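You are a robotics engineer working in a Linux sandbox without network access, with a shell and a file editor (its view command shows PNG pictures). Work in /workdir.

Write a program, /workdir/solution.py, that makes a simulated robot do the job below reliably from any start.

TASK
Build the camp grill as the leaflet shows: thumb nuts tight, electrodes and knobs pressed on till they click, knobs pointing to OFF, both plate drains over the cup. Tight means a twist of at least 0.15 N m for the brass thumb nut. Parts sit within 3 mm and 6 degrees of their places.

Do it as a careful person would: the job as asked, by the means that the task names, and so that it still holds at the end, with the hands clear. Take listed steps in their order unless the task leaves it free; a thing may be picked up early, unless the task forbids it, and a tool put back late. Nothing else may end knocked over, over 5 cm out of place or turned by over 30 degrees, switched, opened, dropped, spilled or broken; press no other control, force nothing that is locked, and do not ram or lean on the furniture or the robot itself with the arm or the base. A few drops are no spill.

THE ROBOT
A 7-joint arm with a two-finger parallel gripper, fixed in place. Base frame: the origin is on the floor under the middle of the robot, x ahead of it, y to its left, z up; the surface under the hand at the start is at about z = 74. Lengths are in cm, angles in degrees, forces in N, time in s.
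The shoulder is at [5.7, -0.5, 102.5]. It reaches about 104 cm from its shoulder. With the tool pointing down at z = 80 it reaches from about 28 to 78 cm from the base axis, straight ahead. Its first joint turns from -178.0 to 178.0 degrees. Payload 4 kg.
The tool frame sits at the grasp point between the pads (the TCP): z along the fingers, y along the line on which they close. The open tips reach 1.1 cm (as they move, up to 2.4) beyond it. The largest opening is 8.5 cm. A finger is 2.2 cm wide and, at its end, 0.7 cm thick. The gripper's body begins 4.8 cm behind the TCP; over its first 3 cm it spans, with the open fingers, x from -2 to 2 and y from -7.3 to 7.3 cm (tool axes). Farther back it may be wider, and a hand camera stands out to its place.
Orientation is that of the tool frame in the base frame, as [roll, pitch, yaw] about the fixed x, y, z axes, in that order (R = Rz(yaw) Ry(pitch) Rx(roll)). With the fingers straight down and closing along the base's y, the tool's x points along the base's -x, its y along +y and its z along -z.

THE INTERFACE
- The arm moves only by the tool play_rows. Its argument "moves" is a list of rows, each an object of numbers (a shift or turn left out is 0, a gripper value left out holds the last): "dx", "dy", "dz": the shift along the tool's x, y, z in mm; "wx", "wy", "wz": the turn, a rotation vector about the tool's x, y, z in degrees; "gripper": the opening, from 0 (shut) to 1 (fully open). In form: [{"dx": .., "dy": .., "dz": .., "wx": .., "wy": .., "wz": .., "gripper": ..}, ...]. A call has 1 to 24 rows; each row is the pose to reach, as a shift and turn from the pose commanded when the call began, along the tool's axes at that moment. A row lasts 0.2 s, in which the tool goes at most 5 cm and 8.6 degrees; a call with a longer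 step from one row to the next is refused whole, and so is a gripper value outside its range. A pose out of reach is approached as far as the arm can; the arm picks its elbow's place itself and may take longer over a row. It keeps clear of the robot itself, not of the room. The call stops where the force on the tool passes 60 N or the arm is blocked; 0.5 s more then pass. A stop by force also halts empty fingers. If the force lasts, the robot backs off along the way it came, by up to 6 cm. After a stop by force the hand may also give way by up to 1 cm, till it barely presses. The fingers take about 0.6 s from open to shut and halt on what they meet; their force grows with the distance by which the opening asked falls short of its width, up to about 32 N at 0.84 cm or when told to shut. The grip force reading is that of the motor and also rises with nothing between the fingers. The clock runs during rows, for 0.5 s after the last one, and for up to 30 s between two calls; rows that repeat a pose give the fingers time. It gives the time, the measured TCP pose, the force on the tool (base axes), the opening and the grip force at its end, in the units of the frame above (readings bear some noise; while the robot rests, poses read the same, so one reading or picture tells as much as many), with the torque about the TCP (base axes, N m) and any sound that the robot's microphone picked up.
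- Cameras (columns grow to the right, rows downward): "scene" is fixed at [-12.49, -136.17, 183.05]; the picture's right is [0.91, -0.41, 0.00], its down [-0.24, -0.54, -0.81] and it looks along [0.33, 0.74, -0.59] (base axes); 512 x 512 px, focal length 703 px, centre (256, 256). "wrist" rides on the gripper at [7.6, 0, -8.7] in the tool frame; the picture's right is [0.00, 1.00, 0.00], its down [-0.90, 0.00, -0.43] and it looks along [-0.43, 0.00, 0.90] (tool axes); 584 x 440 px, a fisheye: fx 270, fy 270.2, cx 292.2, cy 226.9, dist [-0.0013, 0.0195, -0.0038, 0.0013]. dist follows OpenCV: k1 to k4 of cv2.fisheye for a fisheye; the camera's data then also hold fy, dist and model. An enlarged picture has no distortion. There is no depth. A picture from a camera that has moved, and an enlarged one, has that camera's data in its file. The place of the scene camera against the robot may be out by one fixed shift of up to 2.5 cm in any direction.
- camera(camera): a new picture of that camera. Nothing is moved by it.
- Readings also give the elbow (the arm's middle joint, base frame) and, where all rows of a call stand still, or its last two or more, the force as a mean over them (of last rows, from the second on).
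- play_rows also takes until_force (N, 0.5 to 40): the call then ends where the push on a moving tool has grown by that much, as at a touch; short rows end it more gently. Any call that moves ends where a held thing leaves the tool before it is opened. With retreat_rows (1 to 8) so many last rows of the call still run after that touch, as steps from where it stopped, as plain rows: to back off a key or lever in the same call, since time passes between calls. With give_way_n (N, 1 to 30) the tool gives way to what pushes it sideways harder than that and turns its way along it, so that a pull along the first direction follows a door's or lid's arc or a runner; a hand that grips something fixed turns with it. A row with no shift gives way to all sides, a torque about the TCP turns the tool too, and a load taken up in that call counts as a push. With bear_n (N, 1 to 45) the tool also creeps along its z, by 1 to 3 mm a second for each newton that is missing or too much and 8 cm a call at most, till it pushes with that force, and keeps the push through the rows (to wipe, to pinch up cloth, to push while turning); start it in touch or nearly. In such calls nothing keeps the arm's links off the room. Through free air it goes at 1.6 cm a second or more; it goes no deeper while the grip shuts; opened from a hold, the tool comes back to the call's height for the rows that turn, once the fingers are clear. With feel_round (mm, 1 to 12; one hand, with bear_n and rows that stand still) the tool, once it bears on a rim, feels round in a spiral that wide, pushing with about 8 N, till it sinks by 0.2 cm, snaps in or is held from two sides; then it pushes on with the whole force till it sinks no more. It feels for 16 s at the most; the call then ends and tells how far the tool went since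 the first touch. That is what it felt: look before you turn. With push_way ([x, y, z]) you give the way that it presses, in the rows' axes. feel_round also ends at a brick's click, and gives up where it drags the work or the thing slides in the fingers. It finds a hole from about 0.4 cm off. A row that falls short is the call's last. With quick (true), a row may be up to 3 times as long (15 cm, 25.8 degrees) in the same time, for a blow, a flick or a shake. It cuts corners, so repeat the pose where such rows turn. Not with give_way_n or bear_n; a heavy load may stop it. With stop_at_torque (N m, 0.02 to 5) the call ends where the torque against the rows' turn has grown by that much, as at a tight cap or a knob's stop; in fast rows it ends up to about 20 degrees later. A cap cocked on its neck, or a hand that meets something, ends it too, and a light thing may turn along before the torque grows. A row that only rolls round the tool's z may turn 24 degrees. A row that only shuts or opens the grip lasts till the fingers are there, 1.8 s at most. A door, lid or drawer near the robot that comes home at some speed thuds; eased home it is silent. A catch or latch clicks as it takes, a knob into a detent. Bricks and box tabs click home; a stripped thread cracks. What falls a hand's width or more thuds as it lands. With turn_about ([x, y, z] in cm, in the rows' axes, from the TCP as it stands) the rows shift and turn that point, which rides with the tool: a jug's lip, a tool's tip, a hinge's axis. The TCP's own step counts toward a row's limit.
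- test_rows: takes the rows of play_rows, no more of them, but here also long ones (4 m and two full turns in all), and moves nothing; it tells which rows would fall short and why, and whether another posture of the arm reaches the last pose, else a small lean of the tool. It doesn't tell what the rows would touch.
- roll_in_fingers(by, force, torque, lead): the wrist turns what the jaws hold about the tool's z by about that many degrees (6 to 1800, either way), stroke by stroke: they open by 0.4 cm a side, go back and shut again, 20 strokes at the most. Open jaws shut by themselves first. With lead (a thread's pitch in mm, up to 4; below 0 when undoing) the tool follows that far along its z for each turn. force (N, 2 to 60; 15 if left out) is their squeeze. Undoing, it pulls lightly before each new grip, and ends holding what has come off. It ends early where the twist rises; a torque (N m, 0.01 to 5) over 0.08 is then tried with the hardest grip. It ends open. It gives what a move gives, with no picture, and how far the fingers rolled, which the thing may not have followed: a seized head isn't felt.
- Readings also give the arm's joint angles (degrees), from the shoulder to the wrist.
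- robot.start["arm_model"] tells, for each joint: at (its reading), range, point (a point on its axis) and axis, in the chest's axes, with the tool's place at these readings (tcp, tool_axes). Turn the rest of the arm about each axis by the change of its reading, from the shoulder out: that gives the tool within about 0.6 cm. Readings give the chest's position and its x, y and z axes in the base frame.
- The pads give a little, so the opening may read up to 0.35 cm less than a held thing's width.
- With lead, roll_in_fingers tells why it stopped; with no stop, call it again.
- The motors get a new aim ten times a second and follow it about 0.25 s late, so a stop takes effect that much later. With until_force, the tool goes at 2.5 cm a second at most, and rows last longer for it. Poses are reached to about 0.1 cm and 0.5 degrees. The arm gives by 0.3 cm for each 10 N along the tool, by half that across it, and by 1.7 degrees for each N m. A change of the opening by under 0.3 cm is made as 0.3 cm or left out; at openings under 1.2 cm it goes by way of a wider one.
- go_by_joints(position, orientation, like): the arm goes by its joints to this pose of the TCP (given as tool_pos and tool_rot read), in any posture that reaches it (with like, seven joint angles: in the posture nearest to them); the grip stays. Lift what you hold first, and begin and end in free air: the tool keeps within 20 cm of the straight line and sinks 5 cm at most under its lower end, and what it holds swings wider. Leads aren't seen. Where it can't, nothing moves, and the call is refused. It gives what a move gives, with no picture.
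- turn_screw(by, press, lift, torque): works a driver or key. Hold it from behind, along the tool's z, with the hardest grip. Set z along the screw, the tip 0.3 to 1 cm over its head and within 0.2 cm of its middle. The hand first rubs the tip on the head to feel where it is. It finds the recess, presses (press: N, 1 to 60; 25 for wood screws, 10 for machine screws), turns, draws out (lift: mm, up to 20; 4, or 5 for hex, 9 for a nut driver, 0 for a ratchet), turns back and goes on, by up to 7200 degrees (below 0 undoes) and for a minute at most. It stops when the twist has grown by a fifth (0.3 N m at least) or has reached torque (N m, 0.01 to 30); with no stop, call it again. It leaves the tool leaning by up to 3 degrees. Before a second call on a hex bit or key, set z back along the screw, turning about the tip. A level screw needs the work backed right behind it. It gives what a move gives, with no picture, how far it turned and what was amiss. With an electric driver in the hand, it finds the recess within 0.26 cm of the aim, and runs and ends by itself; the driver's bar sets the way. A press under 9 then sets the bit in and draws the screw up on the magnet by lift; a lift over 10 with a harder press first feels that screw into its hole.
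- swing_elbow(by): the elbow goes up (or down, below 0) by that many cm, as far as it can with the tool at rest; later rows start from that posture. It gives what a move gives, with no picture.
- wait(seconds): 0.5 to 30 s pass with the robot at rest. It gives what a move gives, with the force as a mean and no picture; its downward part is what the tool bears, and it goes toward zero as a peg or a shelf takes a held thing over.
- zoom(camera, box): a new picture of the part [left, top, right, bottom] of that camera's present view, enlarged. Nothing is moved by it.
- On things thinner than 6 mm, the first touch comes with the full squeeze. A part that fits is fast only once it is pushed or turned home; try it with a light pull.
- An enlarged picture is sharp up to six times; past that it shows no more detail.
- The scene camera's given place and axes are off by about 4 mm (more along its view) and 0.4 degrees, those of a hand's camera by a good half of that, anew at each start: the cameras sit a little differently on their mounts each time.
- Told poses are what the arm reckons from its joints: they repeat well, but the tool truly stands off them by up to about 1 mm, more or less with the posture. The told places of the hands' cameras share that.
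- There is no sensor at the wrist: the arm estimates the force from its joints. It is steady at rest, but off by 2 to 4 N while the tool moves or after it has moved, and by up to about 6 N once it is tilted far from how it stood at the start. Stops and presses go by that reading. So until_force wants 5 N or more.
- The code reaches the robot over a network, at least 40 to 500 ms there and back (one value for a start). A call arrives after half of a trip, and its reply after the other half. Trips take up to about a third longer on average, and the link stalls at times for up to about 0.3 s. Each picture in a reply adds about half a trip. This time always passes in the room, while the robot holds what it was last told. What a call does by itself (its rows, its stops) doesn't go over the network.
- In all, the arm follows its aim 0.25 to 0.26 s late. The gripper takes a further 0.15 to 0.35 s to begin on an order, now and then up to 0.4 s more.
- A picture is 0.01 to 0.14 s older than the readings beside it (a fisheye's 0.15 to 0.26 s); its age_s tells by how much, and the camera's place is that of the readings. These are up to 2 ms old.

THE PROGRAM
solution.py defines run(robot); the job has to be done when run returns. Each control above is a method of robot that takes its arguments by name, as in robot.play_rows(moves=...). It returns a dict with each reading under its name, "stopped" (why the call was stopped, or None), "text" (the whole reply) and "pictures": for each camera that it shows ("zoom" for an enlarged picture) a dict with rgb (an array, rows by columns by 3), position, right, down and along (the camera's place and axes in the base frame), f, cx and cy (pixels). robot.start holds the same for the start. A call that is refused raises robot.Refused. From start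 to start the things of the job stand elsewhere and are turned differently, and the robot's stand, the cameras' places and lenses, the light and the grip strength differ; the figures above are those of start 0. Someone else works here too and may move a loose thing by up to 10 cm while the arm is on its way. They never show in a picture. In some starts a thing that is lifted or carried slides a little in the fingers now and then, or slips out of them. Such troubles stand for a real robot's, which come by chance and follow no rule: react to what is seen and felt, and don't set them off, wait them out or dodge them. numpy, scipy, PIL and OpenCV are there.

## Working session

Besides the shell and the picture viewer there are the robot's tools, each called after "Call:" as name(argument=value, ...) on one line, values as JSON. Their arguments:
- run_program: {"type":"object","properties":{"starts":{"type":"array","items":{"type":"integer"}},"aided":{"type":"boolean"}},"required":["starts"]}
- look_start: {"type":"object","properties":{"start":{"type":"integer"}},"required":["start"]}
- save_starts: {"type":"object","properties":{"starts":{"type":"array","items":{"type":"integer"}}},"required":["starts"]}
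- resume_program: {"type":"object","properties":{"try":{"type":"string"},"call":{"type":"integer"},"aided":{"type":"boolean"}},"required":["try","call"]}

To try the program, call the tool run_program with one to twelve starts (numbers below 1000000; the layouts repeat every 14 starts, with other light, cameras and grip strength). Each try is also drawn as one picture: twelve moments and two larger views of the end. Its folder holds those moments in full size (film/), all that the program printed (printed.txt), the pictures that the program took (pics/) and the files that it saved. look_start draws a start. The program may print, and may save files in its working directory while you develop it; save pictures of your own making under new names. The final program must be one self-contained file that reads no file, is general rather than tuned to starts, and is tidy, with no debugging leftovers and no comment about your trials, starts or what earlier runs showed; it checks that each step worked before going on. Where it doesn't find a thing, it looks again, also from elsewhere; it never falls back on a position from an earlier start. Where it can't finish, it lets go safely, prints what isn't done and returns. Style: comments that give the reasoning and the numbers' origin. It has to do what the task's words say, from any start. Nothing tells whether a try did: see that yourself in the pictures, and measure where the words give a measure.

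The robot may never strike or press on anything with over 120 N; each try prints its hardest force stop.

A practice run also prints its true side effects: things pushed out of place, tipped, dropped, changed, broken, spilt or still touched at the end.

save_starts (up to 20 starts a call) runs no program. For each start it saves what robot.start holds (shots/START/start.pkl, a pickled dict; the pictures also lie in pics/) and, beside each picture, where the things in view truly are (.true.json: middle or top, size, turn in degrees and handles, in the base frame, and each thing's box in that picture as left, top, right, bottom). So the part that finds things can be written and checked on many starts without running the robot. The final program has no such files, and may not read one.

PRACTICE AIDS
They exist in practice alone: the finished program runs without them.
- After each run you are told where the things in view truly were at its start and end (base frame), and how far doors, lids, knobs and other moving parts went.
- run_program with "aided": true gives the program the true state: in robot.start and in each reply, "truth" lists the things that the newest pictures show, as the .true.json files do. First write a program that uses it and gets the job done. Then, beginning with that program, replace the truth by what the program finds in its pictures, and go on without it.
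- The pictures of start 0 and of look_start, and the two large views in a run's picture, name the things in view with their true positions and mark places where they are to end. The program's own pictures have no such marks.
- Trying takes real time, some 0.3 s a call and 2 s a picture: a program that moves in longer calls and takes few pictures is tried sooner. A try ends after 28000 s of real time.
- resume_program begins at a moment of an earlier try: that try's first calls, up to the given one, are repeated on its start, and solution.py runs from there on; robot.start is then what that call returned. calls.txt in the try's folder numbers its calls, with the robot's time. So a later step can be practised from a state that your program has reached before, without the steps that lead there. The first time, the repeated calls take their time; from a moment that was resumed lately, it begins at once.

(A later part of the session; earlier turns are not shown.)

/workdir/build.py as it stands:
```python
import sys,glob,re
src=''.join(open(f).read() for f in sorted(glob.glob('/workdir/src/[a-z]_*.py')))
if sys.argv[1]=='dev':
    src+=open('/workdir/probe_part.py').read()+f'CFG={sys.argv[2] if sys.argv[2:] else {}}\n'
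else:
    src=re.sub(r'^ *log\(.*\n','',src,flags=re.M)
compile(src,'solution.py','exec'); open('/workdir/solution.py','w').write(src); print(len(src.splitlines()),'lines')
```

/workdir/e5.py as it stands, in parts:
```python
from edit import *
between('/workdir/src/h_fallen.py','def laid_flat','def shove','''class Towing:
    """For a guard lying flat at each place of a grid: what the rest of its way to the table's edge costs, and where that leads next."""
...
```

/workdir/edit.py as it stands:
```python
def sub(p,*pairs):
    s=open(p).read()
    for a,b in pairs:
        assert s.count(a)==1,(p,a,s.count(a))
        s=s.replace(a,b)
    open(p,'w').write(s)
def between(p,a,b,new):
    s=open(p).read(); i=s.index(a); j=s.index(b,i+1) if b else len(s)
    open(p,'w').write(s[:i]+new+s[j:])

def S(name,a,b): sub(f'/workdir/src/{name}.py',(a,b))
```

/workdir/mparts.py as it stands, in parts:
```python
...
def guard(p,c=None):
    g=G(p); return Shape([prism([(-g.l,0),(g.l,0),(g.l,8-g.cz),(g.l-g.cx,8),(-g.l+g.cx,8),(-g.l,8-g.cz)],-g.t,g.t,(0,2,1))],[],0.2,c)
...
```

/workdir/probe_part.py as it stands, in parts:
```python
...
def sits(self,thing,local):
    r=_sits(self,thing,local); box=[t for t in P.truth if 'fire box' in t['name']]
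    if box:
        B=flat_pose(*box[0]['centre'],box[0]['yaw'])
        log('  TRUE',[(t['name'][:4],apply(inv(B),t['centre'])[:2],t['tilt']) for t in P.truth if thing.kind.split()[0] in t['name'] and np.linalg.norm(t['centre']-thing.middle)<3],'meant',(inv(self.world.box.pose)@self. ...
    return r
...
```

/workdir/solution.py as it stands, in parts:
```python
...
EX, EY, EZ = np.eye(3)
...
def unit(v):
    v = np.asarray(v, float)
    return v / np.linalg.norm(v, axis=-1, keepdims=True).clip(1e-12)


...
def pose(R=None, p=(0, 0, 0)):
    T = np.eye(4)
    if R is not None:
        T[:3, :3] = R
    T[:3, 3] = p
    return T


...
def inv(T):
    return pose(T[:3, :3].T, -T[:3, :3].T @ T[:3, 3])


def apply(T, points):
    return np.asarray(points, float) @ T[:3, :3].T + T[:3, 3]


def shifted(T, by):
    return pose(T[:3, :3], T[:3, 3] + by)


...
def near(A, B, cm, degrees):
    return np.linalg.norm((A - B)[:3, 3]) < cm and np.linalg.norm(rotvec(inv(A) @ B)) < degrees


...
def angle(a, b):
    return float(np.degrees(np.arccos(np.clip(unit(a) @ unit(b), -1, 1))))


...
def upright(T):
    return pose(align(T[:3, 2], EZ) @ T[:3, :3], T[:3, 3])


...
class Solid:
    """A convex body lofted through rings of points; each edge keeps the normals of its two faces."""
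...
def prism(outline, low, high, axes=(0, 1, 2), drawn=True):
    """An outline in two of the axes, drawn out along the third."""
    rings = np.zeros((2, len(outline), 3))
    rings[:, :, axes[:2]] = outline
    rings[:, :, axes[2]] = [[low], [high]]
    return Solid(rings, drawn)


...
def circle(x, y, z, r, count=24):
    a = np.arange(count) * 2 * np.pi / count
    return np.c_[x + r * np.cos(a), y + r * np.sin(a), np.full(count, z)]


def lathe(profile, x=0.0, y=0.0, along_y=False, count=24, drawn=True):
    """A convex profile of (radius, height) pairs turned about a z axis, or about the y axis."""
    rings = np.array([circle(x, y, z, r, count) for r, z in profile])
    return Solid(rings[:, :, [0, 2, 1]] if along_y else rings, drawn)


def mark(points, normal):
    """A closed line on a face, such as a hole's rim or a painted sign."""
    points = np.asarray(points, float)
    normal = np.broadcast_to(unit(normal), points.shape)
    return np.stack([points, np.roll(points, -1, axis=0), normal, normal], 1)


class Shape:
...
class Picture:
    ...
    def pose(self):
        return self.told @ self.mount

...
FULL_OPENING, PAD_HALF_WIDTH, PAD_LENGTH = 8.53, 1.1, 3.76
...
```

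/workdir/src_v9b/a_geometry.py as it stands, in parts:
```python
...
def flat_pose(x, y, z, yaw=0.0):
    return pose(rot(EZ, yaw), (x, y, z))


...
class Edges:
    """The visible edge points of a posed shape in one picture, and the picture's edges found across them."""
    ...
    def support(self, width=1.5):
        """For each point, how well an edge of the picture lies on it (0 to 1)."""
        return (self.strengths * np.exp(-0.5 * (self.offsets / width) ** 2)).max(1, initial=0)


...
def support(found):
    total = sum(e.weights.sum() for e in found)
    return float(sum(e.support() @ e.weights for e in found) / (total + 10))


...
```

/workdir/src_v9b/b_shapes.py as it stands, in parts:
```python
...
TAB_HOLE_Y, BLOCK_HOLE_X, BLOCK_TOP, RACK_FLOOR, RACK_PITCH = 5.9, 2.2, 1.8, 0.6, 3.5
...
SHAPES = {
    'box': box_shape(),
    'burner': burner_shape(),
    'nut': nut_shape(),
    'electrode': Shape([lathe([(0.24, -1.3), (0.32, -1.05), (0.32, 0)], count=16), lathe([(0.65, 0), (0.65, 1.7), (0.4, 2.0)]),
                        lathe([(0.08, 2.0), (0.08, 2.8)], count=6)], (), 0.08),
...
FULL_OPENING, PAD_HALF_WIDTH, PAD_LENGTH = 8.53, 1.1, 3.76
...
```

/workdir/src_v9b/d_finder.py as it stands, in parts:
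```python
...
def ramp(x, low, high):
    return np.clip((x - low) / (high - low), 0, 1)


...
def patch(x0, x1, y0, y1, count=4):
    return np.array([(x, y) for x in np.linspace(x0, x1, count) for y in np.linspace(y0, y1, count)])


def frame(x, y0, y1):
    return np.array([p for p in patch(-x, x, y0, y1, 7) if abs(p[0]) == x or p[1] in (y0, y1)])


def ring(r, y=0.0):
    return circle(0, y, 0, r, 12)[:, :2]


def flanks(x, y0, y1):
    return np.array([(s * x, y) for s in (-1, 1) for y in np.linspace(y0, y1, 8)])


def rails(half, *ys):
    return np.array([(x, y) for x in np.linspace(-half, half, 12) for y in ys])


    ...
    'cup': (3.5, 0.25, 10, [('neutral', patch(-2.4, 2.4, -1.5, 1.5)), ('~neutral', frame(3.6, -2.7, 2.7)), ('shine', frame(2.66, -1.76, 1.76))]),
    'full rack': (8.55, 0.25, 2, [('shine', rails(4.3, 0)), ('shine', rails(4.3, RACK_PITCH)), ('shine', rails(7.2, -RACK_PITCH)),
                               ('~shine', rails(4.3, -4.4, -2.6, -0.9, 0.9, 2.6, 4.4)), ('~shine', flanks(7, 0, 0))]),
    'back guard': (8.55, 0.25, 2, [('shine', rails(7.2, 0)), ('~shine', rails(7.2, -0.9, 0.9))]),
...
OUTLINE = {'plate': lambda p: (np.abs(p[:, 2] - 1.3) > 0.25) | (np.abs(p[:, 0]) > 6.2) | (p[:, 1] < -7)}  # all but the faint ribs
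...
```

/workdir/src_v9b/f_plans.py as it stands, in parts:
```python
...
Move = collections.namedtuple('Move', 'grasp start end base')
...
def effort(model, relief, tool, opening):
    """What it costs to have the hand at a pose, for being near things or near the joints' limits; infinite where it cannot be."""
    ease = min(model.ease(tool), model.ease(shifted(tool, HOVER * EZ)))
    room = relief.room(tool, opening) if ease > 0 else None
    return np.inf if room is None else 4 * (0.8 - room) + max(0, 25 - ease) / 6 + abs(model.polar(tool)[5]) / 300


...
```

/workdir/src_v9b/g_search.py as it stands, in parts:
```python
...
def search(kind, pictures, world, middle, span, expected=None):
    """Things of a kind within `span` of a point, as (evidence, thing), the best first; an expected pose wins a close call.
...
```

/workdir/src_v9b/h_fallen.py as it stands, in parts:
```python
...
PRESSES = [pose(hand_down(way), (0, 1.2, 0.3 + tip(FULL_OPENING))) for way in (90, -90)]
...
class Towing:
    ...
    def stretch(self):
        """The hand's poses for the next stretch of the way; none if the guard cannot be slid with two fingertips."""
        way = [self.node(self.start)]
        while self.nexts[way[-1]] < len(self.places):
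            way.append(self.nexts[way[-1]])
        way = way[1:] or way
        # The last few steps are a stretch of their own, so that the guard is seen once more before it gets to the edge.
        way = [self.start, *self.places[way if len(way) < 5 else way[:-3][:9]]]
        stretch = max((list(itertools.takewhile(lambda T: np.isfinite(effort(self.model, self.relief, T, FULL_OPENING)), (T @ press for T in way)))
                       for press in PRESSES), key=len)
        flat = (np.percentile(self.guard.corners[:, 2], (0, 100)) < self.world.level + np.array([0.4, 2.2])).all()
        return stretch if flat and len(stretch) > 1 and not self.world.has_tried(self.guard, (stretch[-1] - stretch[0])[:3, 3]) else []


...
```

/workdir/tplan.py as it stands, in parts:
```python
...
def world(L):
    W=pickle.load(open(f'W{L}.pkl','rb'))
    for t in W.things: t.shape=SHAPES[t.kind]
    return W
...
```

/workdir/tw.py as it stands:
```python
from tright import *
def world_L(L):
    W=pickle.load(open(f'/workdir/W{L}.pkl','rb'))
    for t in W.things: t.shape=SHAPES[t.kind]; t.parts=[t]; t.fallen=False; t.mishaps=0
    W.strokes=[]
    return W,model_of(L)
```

```bash
cd /workdir && awk -F'[][]' '$2>=440 && $2<=500' runs/049_start92/log.txt | cut -c1-170; echo; awk -F'[][]' '($2>=475 && $2<=503)||($2>=590 && $2<=610)' runs/049_start97/log.txt | cut -c1-190
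```

```text
[440] sight (0.01 0.01 -0.03) -0.02 0.66
[440] check ribbed plate (-0.04 0.04 0.05) (0.12 0.24 0.03) 0.64
[440] take back guard (0) (41.55 62.22 83.05 0.00 0.00 -41.37) -> (-1.45 55.96 86.45 0.00 0.00 89.64)
[444] fits (0.73) (1)
[444] inspect back guard (-0.04 -0.21 0.01) (-3.16 -0.01 -0.22) 0.73
[446] down -0.01 (-0.07 -0.01 -0.01)
[447] width 0.29 30.70
[454] in hand (-0.03 -0.00 -0.14) (1.79 -0.30 -0.01) 0.78 0.00
[454] sight (0.01 0.06 -0.03) 0.07 0.59
[455] aim (0 0) (0.01 -0.02 4.23) (-0.19 0.40 0.23)
[457] landed 2.20 (0.00 0.00) t 1006.10 z 88.47 F (-0.80 -1.20 2.30) Tz -0.02 w 0.29  S
[460] in hand (0.01 0.01 -0.01) (0.02 -0.07 -0.08) 0.78 0.00
[460] sight (0.03 -0.02 0.00) 0.02 0.60
[461] aim (0 0) (0.02 0.03 4.32) (0.22 -0.00 0.26)
[463] landed 2.17 (0.05 0.02) t 1017.00 z 88.46 F (0.00 1.60 0.40) Tz -0.08 w 0.29  S
[466] in hand (-0.01 0.00 -0.01) (0.02 -0.10 -0.03) 0.76 0.00
[466] sight (0.06 0.00 -0.00) 0.02 0.59
[467] aim (0.00 0.12) (0.03 -0.04 4.32) (-0.18 -0.07 0.20)
[469] landed 2.13 (0.02 -0.02) t 1028.10 z 88.41 F (-1.20 0.30 0.50) Tz -0.12 w 0.29  S
[472] in hand (0.01 -0.01 -0.01) (-0.03 -0.09 0.09) 0.79 0.00
[472] sight (0.06 0.01 0.01) 0.02 0.60
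[473] aim (-0.00 -0.12) (-0.01 -0.04 4.27) (0.24 0.29 -0.21)
[475] landed 2.19 (-0.01 0.02) t 1039.00 z 88.48 F (-0.40 -0.40 1.10) Tz 0.03 w 0.29  S
[478] in hand (-0.01 -0.01 -0.01) (0.05 -0.09 0.03) 0.78 0.00
[478] sight (0.05 0.05 -0.01) 0.01 0.59
[479] aim (0.12 0.00) (0.02 -0.02 4.30) (0.24 -0.06 -0.02)
[481] landed 2.24 (0.01 0.04) t 1049.90 z 88.49 F (-2.20 -0.80 -0.30) Tz -0.13 w 0.29  S
[484] in hand (0.01 -0.00 -0.01) (0.02 -0.07 -0.03) 0.78 0.00
[484] sight (0.10 0.04 0.03) 0.02 0.60
[485] aim (-0.12 0.00) (0.06 0.04 4.31) (-0.23 -0.03 -0.01)
[487] landed 2.19 (0.01 0.02) t 1061.00 z 88.48 F (-1.10 1.20 0.20) Tz 0.08 w 0.29  S
[490] in hand (-0.00 -0.01 -0.01) (0.02 -0.08 0.07) 0.79 0.00
[490] sight (-0.00 0.01 0.03) -0.03 0.61
[491] aim (0.16 0.16) (0.01 -0.05 4.31) (0.01 0.19 -0.01)
[494] landed 0.21 (-0.02 -0.06) t 1075.40 z 86.49 F (-1.30 -1.60 1.60) Tz -0.06 w 0.29  S
[500] sight (-0.02 0.02 0.06) -0.00 0.64
[500] check back guard (0.10 0.74 -0.06) (1.03 0.11 -0.09) 0.83
[500] take side guard (0) (46.05 67.05 83.05 0.00 0.00 -45.86) -> (-20.51 48.99 86.45 0.00 0.00 18.71)

[475] fits (0.74 0.71) (0.98 0.85)
[475] inspect flat plate (-0.02 -0.00 0.00) (0.00 0.00 0.04) 0.74
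[478] down -0.02 (0.01 -0.06 -0.02)
[479] width 0.40 25.30
[482] in hand (0.00 0.03 0.00) (-1.58 -0.05 0.13) 0.78 0.00
[487] in hand (-0.03 0.02 -0.00) (-1.47 -0.05 0.04) 0.68 1.58
[487] sight (-0.03 -0.09 0.04) -0.11 0.68
[488] aim (0 0) (0.02 0.02 1.27) (0.16 -0.03 0.05)
[490] landed 0.43 (0.10 0.06) t 1127.40 z 84.65 F (-1.10 1.20 -2.00) Tz -0.04 w 0.44  S
[493] in hand (-0.02 0.00 -0.06) (-0.05 -0.12 0.09) 0.67 1.58
[493] sight (-0.06 -0.07 0.01) -0.15 0.71
[494] aim (0 0) (0.01 -0.01 1.26) (-0.11 0.06 0.03)
[496] landed 0.50 (0.07 0.04) t 1135.40 z 84.64 F (-1.10 -0.10 -2.50) Tz -0.06 w 0.44  S
[499] in hand (-0.01 0.01 -0.05) (-0.26 0.03 -0.02) 0.67 1.58
[499] sight (-0.03 -0.08 0.01) -0.18 0.71
[500] aim (0.00 0.12) (0.02 0.01 1.28) (0.16 -0.18 0.07)
[502] landed 0.57 (0.02 0.02) t 1143.20 z 84.65 F (-0.70 1.90 -3.00) Tz -0.15 w 0.44  S
[590]   truth () cpu 6.44
[590] examine flat plate 1.46 (38.47 56.09 75.28) (-0.06 0.13 -0.54) tilt 0.24
[590] take fallen flat plate Grasp 0.35 (53.66 62.19 77.44 0.24 0.01 -13.11) -> (31.65 66.72 84.21 0.00 0.00 101.62) tilt 0.00
[594] down 0.04 (-0.05 -0.03 0.04)
[595] width 0.40 24.60
[598] in hand (0.01 0.04 0.00) (-1.41 -0.03 0.08) 0.78 0.00
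[603] in hand (-0.02 0.03 -0.00) (-0.25 -0.25 0.06) 0.61 0.00
[603] sight (-0.03 -0.07 0.08) -0.27 0.63
[604] aim (0 0) (-0.01 0.06 1.25) (-0.23 -0.30 -0.07)
[606] landed 0.01 (0.01 0.04) t 1304.90 z 84.32 F (-0.90 1.60 -2.90) Tz -0.23 w 0.40  S
[610] sight (-0.02 -0.09 0.09) -0.23 0.61
[610] check flat plate (-0.02 -0.04 0.09) (-0.23 1.04 -0.01) 0.69
[610] take back guard (0) (77.88 64.46 83.00 0.00 0.00 -42.82) -> (18.65 55.27 86.40 0.00 0.00 24.61)
```

```bash
cd /workdir && cat > endchk.py <<'EOF'
"""usage: endchk.py file with lines: start  bx by bturn  then name x y turn ..."""
import sys,re,numpy as np
NOM={'side':[(16.06,2.48),(-16.06,2.48)],'back':[(0,12.03)],'flat':[(-7.7,1.85)],'rib':[(7.7,1.85)],'cup':[(0,-8.96)],'knob':[(9.2,-9.73),(-9.2,-9.73)]}
for line in open(sys.argv[1]):
    w=line.split()
    if not w: continue
    b=np.array(w[1:4],float); a=np.radians(b[2]); R=np.array([[np.cos(a),-np.sin(a)],[np.sin(a),np.cos(a)]])
    items=[(w[i],np.array(w[i+1:i+3],float)) for i in range(4,len(w),3)]
    P=np.array([R.T@(p-b[:2]) for _,p in items]); N=np.array([min(NOM[k],key=lambda n:np.linalg.norm(p-n)) for (k,_),p in zip(items,P)])
    print(w[0],'  '.join('%s(%+.2f %+.2f)'%(k,*d) for (k,_),d in zip(items,P-N)))
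EOF
cat > e049.txt <<'EOF'
90 48.6 -6.6 -90 side 51.1 -22.5 side 50.9 9.3 back 60.7 -6.6
91 48.2 1.7 -94 side 49.5 -14.5 side 51.9 17.6 back 60.2 0.9
92 49.9 -1.0 -92 side 51.9 -17.0 side 52.9 15.0 back 61.6 -1.3
93 51.6 3.4 -90 side 54.2 -12.7 side 54.0 19.3 back 63.7 3.4
94 46.6 3.7 -85 side 47.7 20.0 side 50.3 -11.9 back 58.5 4.7
95 54.1 22.8 -178.7 side 70.0 20.7 side 38.0 19.9 back 54.3 10.9
96 42.8 23.5 -87.6 side 44.6 39.4 side 46.0 7.5 back 54.9 24.0
97 50.1 26.4 -137 side 63.4 35.5 side 40.0 13.5 back 58.4 17.6
98 43.0 5.0 -90 side 45.6 -11.1 side 45.5 20.8 back 55.1 4.9
99 42.8 34.1 -146.6 side 30.9 23.3 side 57.4 40.8 back 49.5 24.1
100 48.1 9.2 -86.7 side 49.6 25.5 side 51.5 -6.5 back 60.2 9.9
101 43.6 23.7 -93 side 46.8 39.7 side 45.4 7.5 back 55.7 23.2
EOF
python3 endchk.py e049.txt
python3 - <<'EOF'
import glob,re,numpy as np
for d in sorted(glob.glob('/workdir/runs/049_*'),key=lambda d:int(d.split('start')[1])):
    out=[]
    for l in open(d+'/log.txt'):
        m=re.search(r'check (\w+) guard \((.*?)\) \((.*?)\) (\S+)',l)
        if m:
            p=np.array(m[2].split(),float); r=np.array(m[3].split(),float)
            out.append('%s foot%+.2f tilt%+.1f top%+.2f'%(m[1],p[1],r[0],p[1]-8*np.radians(r[0])))
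        if 'stood' in l: out.append('STOOD')
    print(d[-3:],' | '.join(out))
EOF
```

```text
90 side(-0.16 +0.02)  side(+0.16 -0.18)  back(+0.00 +0.07)
91 side(+0.01 -0.05)  side(-0.06 +0.10)  back(-0.04 -0.00)
92 side(-0.14 +0.08)  side(-0.03 -0.04)  back(-0.11 -0.33)
93 side(+0.04 +0.12)  side(+0.16 -0.08)  back(+0.00 +0.07)
94 side(-0.08 +0.04)  side(-0.20 -0.15)  back(+0.04 -0.09)
95 side(+0.21 -0.02)  side(+0.10 +0.05)  back(+0.07 -0.13)
96 side(+0.25 -0.02)  side(+0.06 +0.05)  back(+0.01 +0.08)
97 side(+0.13 -0.06)  side(+0.12 +0.07)  back(-0.07 +0.07)
98 side(+0.04 +0.12)  side(+0.26 +0.02)  back(+0.10 +0.07)
99 side(-0.18 -0.01)  side(+0.18 -0.04)  back(-0.09 +0.01)
100 side(-0.13 -0.04)  side(-0.19 +0.01)  back(-0.00 +0.09)
101 side(-0.09 -0.12)  side(+0.02 +0.17)  back(-0.13 +0.08)
t90 back foot+0.17 tilt+4.3 top-0.43 | STOOD | back foot+0.31 tilt+0.1 top+0.29 | side foot-0.00 tilt-1.9 top+0.26 | side foot-0.20 tilt-0.4 top-0.15
t91 back foot-0.18 tilt-0.7 top-0.08 | side foot-0.05 tilt-2.9 top+0.35 | STOOD | side foot-0.03 tilt+1.5 top-0.24 | side foot+0.09 tilt+4.0 top-0.48 | STOOD | side foot+0.03 tilt-0.1 top+0.05
t92 back foot+0.74 tilt+1.0 top+0.60 | side foot-0.01 tilt-2.1 top+0.28 | side foot+0.09 tilt+4.5 top-0.54 | STOOD | side foot+0.08 tilt+4.1 top-0.50 | STOOD | side foot+0.23 tilt+1.3 top+0.05
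t93 back foot-0.08 tilt-4.7 top+0.58 | STOOD | back foot-0.19 tilt+0.2 top-0.22 | side foot-0.24 tilt-0.0 top-0.23 | side foot+0.14 tilt-3.8 top+0.67 | STOOD | side foot+0.20 tilt+1.5 top-0.01
t94 back foot+0.00 tilt+2.9 top-0.40 | STOOD | back foot+0.19 tilt+0.4 top+0.13 | side foot+0.07 tilt-2.2 top+0.38 | side foot+0.20 tilt+4.7 top-0.46 | STOOD | side foot+0.16 tilt-1.0 top+0.30
t95 back foot+0.04 tilt-1.2 top+0.21 | side foot-0.06 tilt-2.2 top+0.25 | side foot-0.07 tilt-4.8 top+0.60 | STOOD | side foot-0.03 tilt+0.9 top-0.15
t96 back foot-0.03 tilt-3.8 top+0.50 | STOOD | back foot-0.28 tilt-0.7 top-0.18 | side foot-0.04 tilt-3.9 top+0.50 | STOOD | side foot-0.01 tilt+0.8 top-0.13 | side foot+0.30 tilt+4.2 top-0.29 | STOOD | side foot+0.32 tilt+4.7 top-0.34 | STOOD | side foot+0.22 tilt+4.7 top-0.44 | STOOD | side foot+0.22 tilt+4.8 top-0.45 | STOOD
t97 back foot-0.09 tilt-0.6 top-0.00 | side foot+0.05 tilt+0.6 top-0.04 | side foot-0.04 tilt+1.8 top-0.29
t98 back foot-0.02 tilt-4.8 top+0.66 | STOOD | back foot-0.11 tilt+0.1 top-0.13 | side foot-0.10 tilt-4.3 top+0.50 | STOOD | side foot-0.07 tilt+1.2 top-0.23 | side foot+0.17 tilt+4.1 top-0.40 | STOOD | side foot+0.18 tilt+4.6 top-0.46 | STOOD | side foot+0.16 tilt+4.7 top-0.49 | STOOD | side foot+0.19 tilt+4.7 top-0.46 | STOOD
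t99 back foot-0.17 tilt-0.0 top-0.17 | side foot+0.07 tilt+0.5 top-0.00 | side foot+0.06 tilt-1.3 top+0.24
100 back foot-0.02 tilt-3.9 top+0.53 | STOOD | back foot-0.32 tilt-0.9 top-0.19 | side foot-0.02 tilt-2.3 top+0.30 | side foot+0.19 tilt+4.6 top-0.46 | STOOD | side foot+0.30 tilt-0.9 top+0.43
101 back foot-0.10 tilt-4.8 top+0.57 | STOOD | back foot-0.16 tilt+0.6 top-0.24 | side foot+0.04 tilt+1.4 top-0.16 | side foot+0.12 tilt+0.5 top+0.05
```

```bash
cd /workdir && python3 - <<'EOF'
import glob,re,numpy as np
rows=[]
for run in ('045','046','049'):
  for d in sorted(glob.glob(f'/workdir/runs/{run}_*')):
    kind=None; first=None
    for l in open(d+'/log.txt'):
        m=re.search(r'\] take (?:fallen )?(.*?) [\(GP]',l)
        if m: kind=m[1]; first=None; n=0
        if kind and 'guard' in kind:
            m=re.search(r'in hand \((.*?)\) \((.*?)\) (\S+)',l)
            if m and first is None: first=[np.array(m[1].split(),float),np.array(m[2].split(),float),float(m[3])]; rows.append([d[-12:],kind,first,[]])
            m=re.search(r'landed (\S+)',l)
            if m and first is not None: rows[-1][3].append(float(m[1]))
R=np.array([r[2][1] for r in rows]); P=np.array([r[2][0] for r in rows])
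print(len(rows),'rot pct',np.percentile(R,[2,10,50,90,98],axis=0).round(2).T,'pos',np.percentile(P,[2,10,50,90,98],axis=0).round(2).T,sep='\n')
for r in rows:
    if len(r[3])!=1 or abs(r[2][1][0])>0.7 or abs(r[2][1][2])>0.7: print(r)
EOF
```

```text
109
rot pct
[[-0.36 -0.2  -0.01  0.17  0.55]
 [-1.19 -0.43 -0.14  0.08  0.22]
 [-0.42 -0.27 -0.02  0.14  0.2 ]]
pos
[[-0.18 -0.14  0.    0.11  0.24]
 [-0.1  -0.06  0.    0.06  0.15]
 [-0.13 -0.01  0.    0.05  0.45]]
['/045_start68', 'side guard', [array([ 0.1 , -0.01, -0.01]), array([ 0.01, -0.34, -0.13]), 0.65], [1.64, -0.02]]
['/045_start71', 'back guard', [array([ 0.04, -0.02, -0.  ]), array([ 0.45, -0.01, -0.3 ]), 0.62], [1.98, 1.92, 0.02]]
['/045_start71', 'side guard', [array([-0.15, -0.05, -0.01]), array([ 0.56, -0.1 , -0.27]), 0.55], [2.8, 1.78, 1.92, 3.23, 1.95, 1.98, 2.07, 1.95, 2.02, 2.06, 3.3, 3.22, 3.1, 3.07]]
['/049_start91', 'back guard', [array([ 0.08,  0.  , -0.  ]), array([ 0.04, -0.06, -0.02]), 0.77], [1.92, 0.03]]
['/049_start92', 'back guard', [array([-0.03, -0.  , -0.14]), array([ 1.79, -0.3 , -0.01]), 0.78], [2.2, 2.17, 2.13, 2.19, 2.24, 2.19, 0.21]]
['/049_start93', 'side guard', [array([-0.03, -0.  ,  0.02]), array([-0.01, -0.36, -0.16]), 0.71], [1.73, 0.03]]
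```

```bash
cd /workdir && cat > e9.py <<'EOF'
from edit import *
S('i_job','''        Toppled, its middle is nearly 3 mm out. Jaws that stop just short of its faces bring its top back over its foot.
        """
        for _ in range(4):
            if not self.sits(guard, local):
                return False
            if angle(guard.pose[:3, 2], EZ) < 2.8:
                break
            end, lean = self.world.box.pose @ local, guard.pose[:3, 2] * (1, 1, 0)
            T = shifted(end @ self.move.grasp.pose, 7 * (EZ - end[:3, 2]) - 0.07 * unit(lean))
''','''        Toppled, it leans by 4.7 degrees, with its top 5.5 mm out and its middle nearly 3. Jaws that stop just short of its faces
        bring its top back over its foot, and a little further each time that it falls back.
        """
        beyond = 0.0
        for tries_left in reversed(range(5)):
            if not self.sits(guard, local):
                return False
            end = self.world.box.pose @ local
            out = apply(inv(upright(end)) @ guard.pose, 8 * EZ)[1]
            if not tries_left or (angle(guard.pose[:3, 2], EZ) < 2.8 and abs(out) < 0.42):
                break
            beyond -= 0.09 * np.sign(out)
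            T = shifted(end @ self.move.grasp.pose, 7 * (EZ - end[:3, 2]) + beyond * end[:3, 1])
''')
S('i_job',"'back guard': (0.4, 0.7, 0.4), 'side guard': (0.4, 0.7, 0.4)}","'back guard': (0.2, 0.7, 0.3), 'side guard': (0.2, 0.7, 0.3)}")
S('b_shapes',"FULL_OPENING, PAD_HALF_WIDTH, PAD_LENGTH = 8.53, 1.1, 3.76","FULL_OPENING, PAD_LENGTH = 8.53, 3.76")
S('b_shapes',"def lathe","def lathe") if 0 else None
S('a_geometry',"along_y=False, count=24, drawn=True):","along_y=False, count=24):")
S('a_geometry',"return Solid(rings[:, :, [0, 2, 1]] if along_y else rings, drawn)","return Solid(rings[:, :, [0, 2, 1]] if along_y else rings)")
S('a_geometry',"        around = np.stack([rings, following","        level = np.stack([rings, following")
S('a_geometry',"np.concatenate([around, along])","np.concatenate([level, along])")
S('b_shapes',"    across = sheet.edges[","    short = sheet.edges[")
S('b_shapes',"[across] * 5","[short] * 5")
S('d_finder',"    near = [cv2.blur(cv2.blur(x, (81, 81)), (81, 81)) for x in (weight * g, weight)]\n    light = g - near[0] / (near[1] + 0.02)",
 "    nearby = [cv2.blur(cv2.blur(x, (81, 81)), (81, 81)) for x in (weight * g, weight)]\n    light = g - nearby[0] / (nearby[1] + 0.02)")
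S('i_job',"[(self.look_round, patch) for patch in patches]","[(self.look_round, point) for point in patches]")
S('b_shapes','''    a = np.arange(36) * np.pi / 18
    rings = [np.c_[np.outer(1.08 + 0.14 * np.cos(6 * a) - less, [1, 1]) * np.c_[np.cos(a), np.sin(a)], np.full(36, z)]
             for less, z in ((0, 0.8), (0, 1.95))]
    return Shape([lathe([(0.75, 0), (0.75, 0.8)]), Solid(rings)], [mark(circle(0, 0, 1 + s, 0.335, 16), s * EZ) for s in (-1, 1)], 0.08)''',
'''    a = np.arange(36) * np.pi / 18
    lobes = prism((1.08 + 0.14 * np.cos(6 * a))[:, None] * np.c_[np.cos(a), np.sin(a)], 0.8, 1.95)
    return Shape([lathe([(0.75, 0), (0.75, 0.8)]), lobes], [mark(circle(0, 0, 1 + s, 0.335, 16), s * EZ) for s in (-1, 1)], 0.08)''')
S('i_job',"from an earlier try may be fast","after a mishap may be fast")
EOF
PYTHONPATH=.:$PYTHONPATH python3 e9.py && grep -n "PAD_HALF" -r src probe_part.py; python3 build.py final && python3 lint.py | head; awk 'length>146 {print FILENAME": "FNR": "$0}' solution.py | cut -c1-200
```

```text
2577 lines
unused top []
unread attrs set()
unused local lambda 1774 ['tool']
undefined []
max len 152 over 140: 38 over 150: 3
1245 """Finely spaced poses from start to goal: up, round the robot and down, as low and as direct as is clear.
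1295 walls = [((-s * 7.4, 0.6, 1.9), 90, 0), ((s * 7.4, 0.6, 1.9), 90, 6)] + [((0, 9.35, 1.9), 0, 10)] * (s > 0)  # ribs run up to the back wall
1811 """What it costs to slide the guard through each of these places; all is allowed at some price, since it has to start where it lies."""
2476 back = -0.8 * start[:3, 1] * (stand.kind == 'rack')  # the fingers come down short of the guard, which leans
2522 """Carries out an action on parts of these kinds; after a mishap it frees the hand, looks again and starts afresh."""
solution.py: 844:     'burner': (1.3, 0.25, 4, [('neutral', patch(-0.3, 0.3, -5.5, 6.6, 9)), ('~neutral', flanks(1.8, -6, 6.5)), ('~neutral', patch(0, 0, 8, 8.5, 2))]),
solution.py: 850:     'block': (1.8, 0.25, 5, [('wood', patch(-1.2, 1.2, -1.2, 1.2)), ('hole', ring(0.12) + (BLOCK_HOLE_X, 0)), ('hole', ring(0.12) - (BLOCK_HOLE_X, 0)),
solution.py: 855:     'electrode': (0.9, 0.25, 15, [('white', patch(-0.3, 0.3, 0.25, 1.5)), ('~neutral', flanks(1.3, -1, 2)), ('neutral', patch(0, 0, -0.8, -0.2, 3)),
solution.py: 999:     'burner': [('burner', flat_pose(0, 0.3, 0) @ turn @ rest) for turn in HALF_TURNS for rest in (flat_pose(0, 0, 0.9), pose(rot(EX, 4), (0, 0, 1.5)))],
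solution.py: 1036:         ribs = ramp(support([Edges(SHAPES['ribbed plate'], thing.pose, p, 0, 900, lambda q: ~OUTLINE['plate'](q)) for p in pictures[:3]]), 0.04, 0.13)
solution.py: 1775:     end = min(ends, key=lambda end: end[0] + min([99] + [cost + effort(model, relief, end[1] @ other.pose, other.gap) for cost, other in nexts]))[1]
solution.py: 1837:         stretch = max((list(itertools.takewhile(lambda T: np.isfinite(effort(self.model, self.relief, T, FULL_OPENING)), (T @ press for T in way)))
solution.py: 2235:                 starts = [shifted(stand.pose, t * by) @ flat_pose(0, 0, 0, turn) for t in np.linspace(0, 1, int(far / 3) + 2) for turn in (0, -22, 22)]
```

```bash
cd /workdir && cat > e9.py <<'EOF'
from edit import *
S('d_finder',"""('~neutral', flanks(1.8, -6, 6.5)), ('~neutral', patch(0, 0, 8, 8.5, 2))]),""","""('~neutral', flanks(1.8, -6, 6.5)),
                              ('~neutral', patch(0, 0, 8, 8.5, 2))]),""")
S('d_finder',"""('hole', ring(0.12) + (BLOCK_HOLE_X, 0)), ('hole', ring(0.12) - (BLOCK_HOLE_X, 0)),
                             ('wood', frame(3.5, -1.3, 1.3))]),""","""('hole', ring(0.12) + (BLOCK_HOLE_X, 0)),
                             ('hole', ring(0.12) - (BLOCK_HOLE_X, 0)), ('wood', frame(3.5, -1.3, 1.3))]),""")
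S('d_finder',"""('~neutral', flanks(1.3, -1, 2)), ('neutral', patch(0, 0, -0.8, -0.2, 3)),
                                  ('~white', ring(2.6, 0.5))]),""","""('~neutral', flanks(1.3, -1, 2)),
                                  ('neutral', patch(0, 0, -0.8, -0.2, 3)), ('~white', ring(2.6, 0.5))]),""")
S('d_finder',"""@ turn @ rest) for turn in HALF_TURNS for rest in (flat_pose""","""@ turn @ rest)
               for turn in HALF_TURNS for rest in (flat_pose""")
S('d_finder',"""        ribs = ramp(support([Edges(SHAPES['ribbed plate'], thing.pose, p, 0, 900, lambda q: ~OUTLINE['plate'](q)) for p in pictures[:3]]), 0.04, 0.13)
""","""        found = [Edges(SHAPES['ribbed plate'], thing.pose, p, 0, 900, lambda q: ~OUTLINE['plate'](q)) for p in pictures[:3]]
        ribs = ramp(support(found), 0.04, 0.13)
""")
S('d_finder',"""('shine', rails(7.2, -RACK_PITCH)),
                               ('~shine'""","""('shine', rails(7.2, -RACK_PITCH)),
                                  ('~shine'""")
S('h_fallen',"""    end = min(ends, key=lambda end: end[0] + min([99] + [cost + effort(model, relief, end[1] @ other.pose, other.gap) for cost, other in nexts]))[1]
    return [Move(pinch, thing.pose, end, None)]""","""    totals = [first + min([99] + [cost + effort(model, relief, T @ other.pose, other.gap) for cost, other in nexts]) for first, T in ends]
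    return [Move(pinch, thing.pose, ends[np.argmin(totals)][1], None)]""")
S('h_fallen',"""        stretch = max((list(itertools.takewhile(lambda T: np.isfinite(effort(self.model, self.relief, T, FULL_OPENING)), (T @ press for T in way)))
                       for press in PRESSES), key=len)""","""        stretch = max((list(itertools.takewhile(lambda T: np.isfinite(effort(self.model, self.relief, T, FULL_OPENING)), way @ press))
                       for press in PRESSES), key=len)""")
S('h_fallen',"""        way = [self.start, *self.places[way if len(way) < 5 else way[:-3][:9]]]""","""        way = np.array([self.start, *self.places[way if len(way) < 5 else way[:-3][:9]]])""")
S('i_job',"""@ flat_pose(0, 0, 0, turn) for t in np.linspace(0, 1, int(far / 3) + 2) for turn in (0, -22, 22)]""","""@ flat_pose(0, 0, 0, turn)
                          for t in np.linspace(0, 1, int(far / 3) + 2) for turn in (0, -22, 22)]""")
EOF
PYTHONPATH=.:$PYTHONPATH python3 e9.py && python3 build.py final && python3 lint.py | head -5; python3 build.py dev "{}" && PYTHONPATH=.:$PYTHONPATH timeout 250 python3 tsim.py 1 0 2>&1 | tail -8 | cut -c1-200
```

```text
2581 lines
unused top []
unread attrs set()
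unused local lambda 1777 ['tool']
undefined []
max len 146 over 140: 30 over 150: 0
2720 lines
0 back r60 t10 t10 t10 t7 t4 PLAN 12  13s
0 side r57 t2 S3 t4 S2 S2 S3 S3 S3 S3 S12 t3 S8 t10 t9 t4 PLAN 13 overlap 0.04 40s
0 side r56 t6 S2 S2 t2 S2 S8 t10 t10 t5 PLAN 12  23s
```

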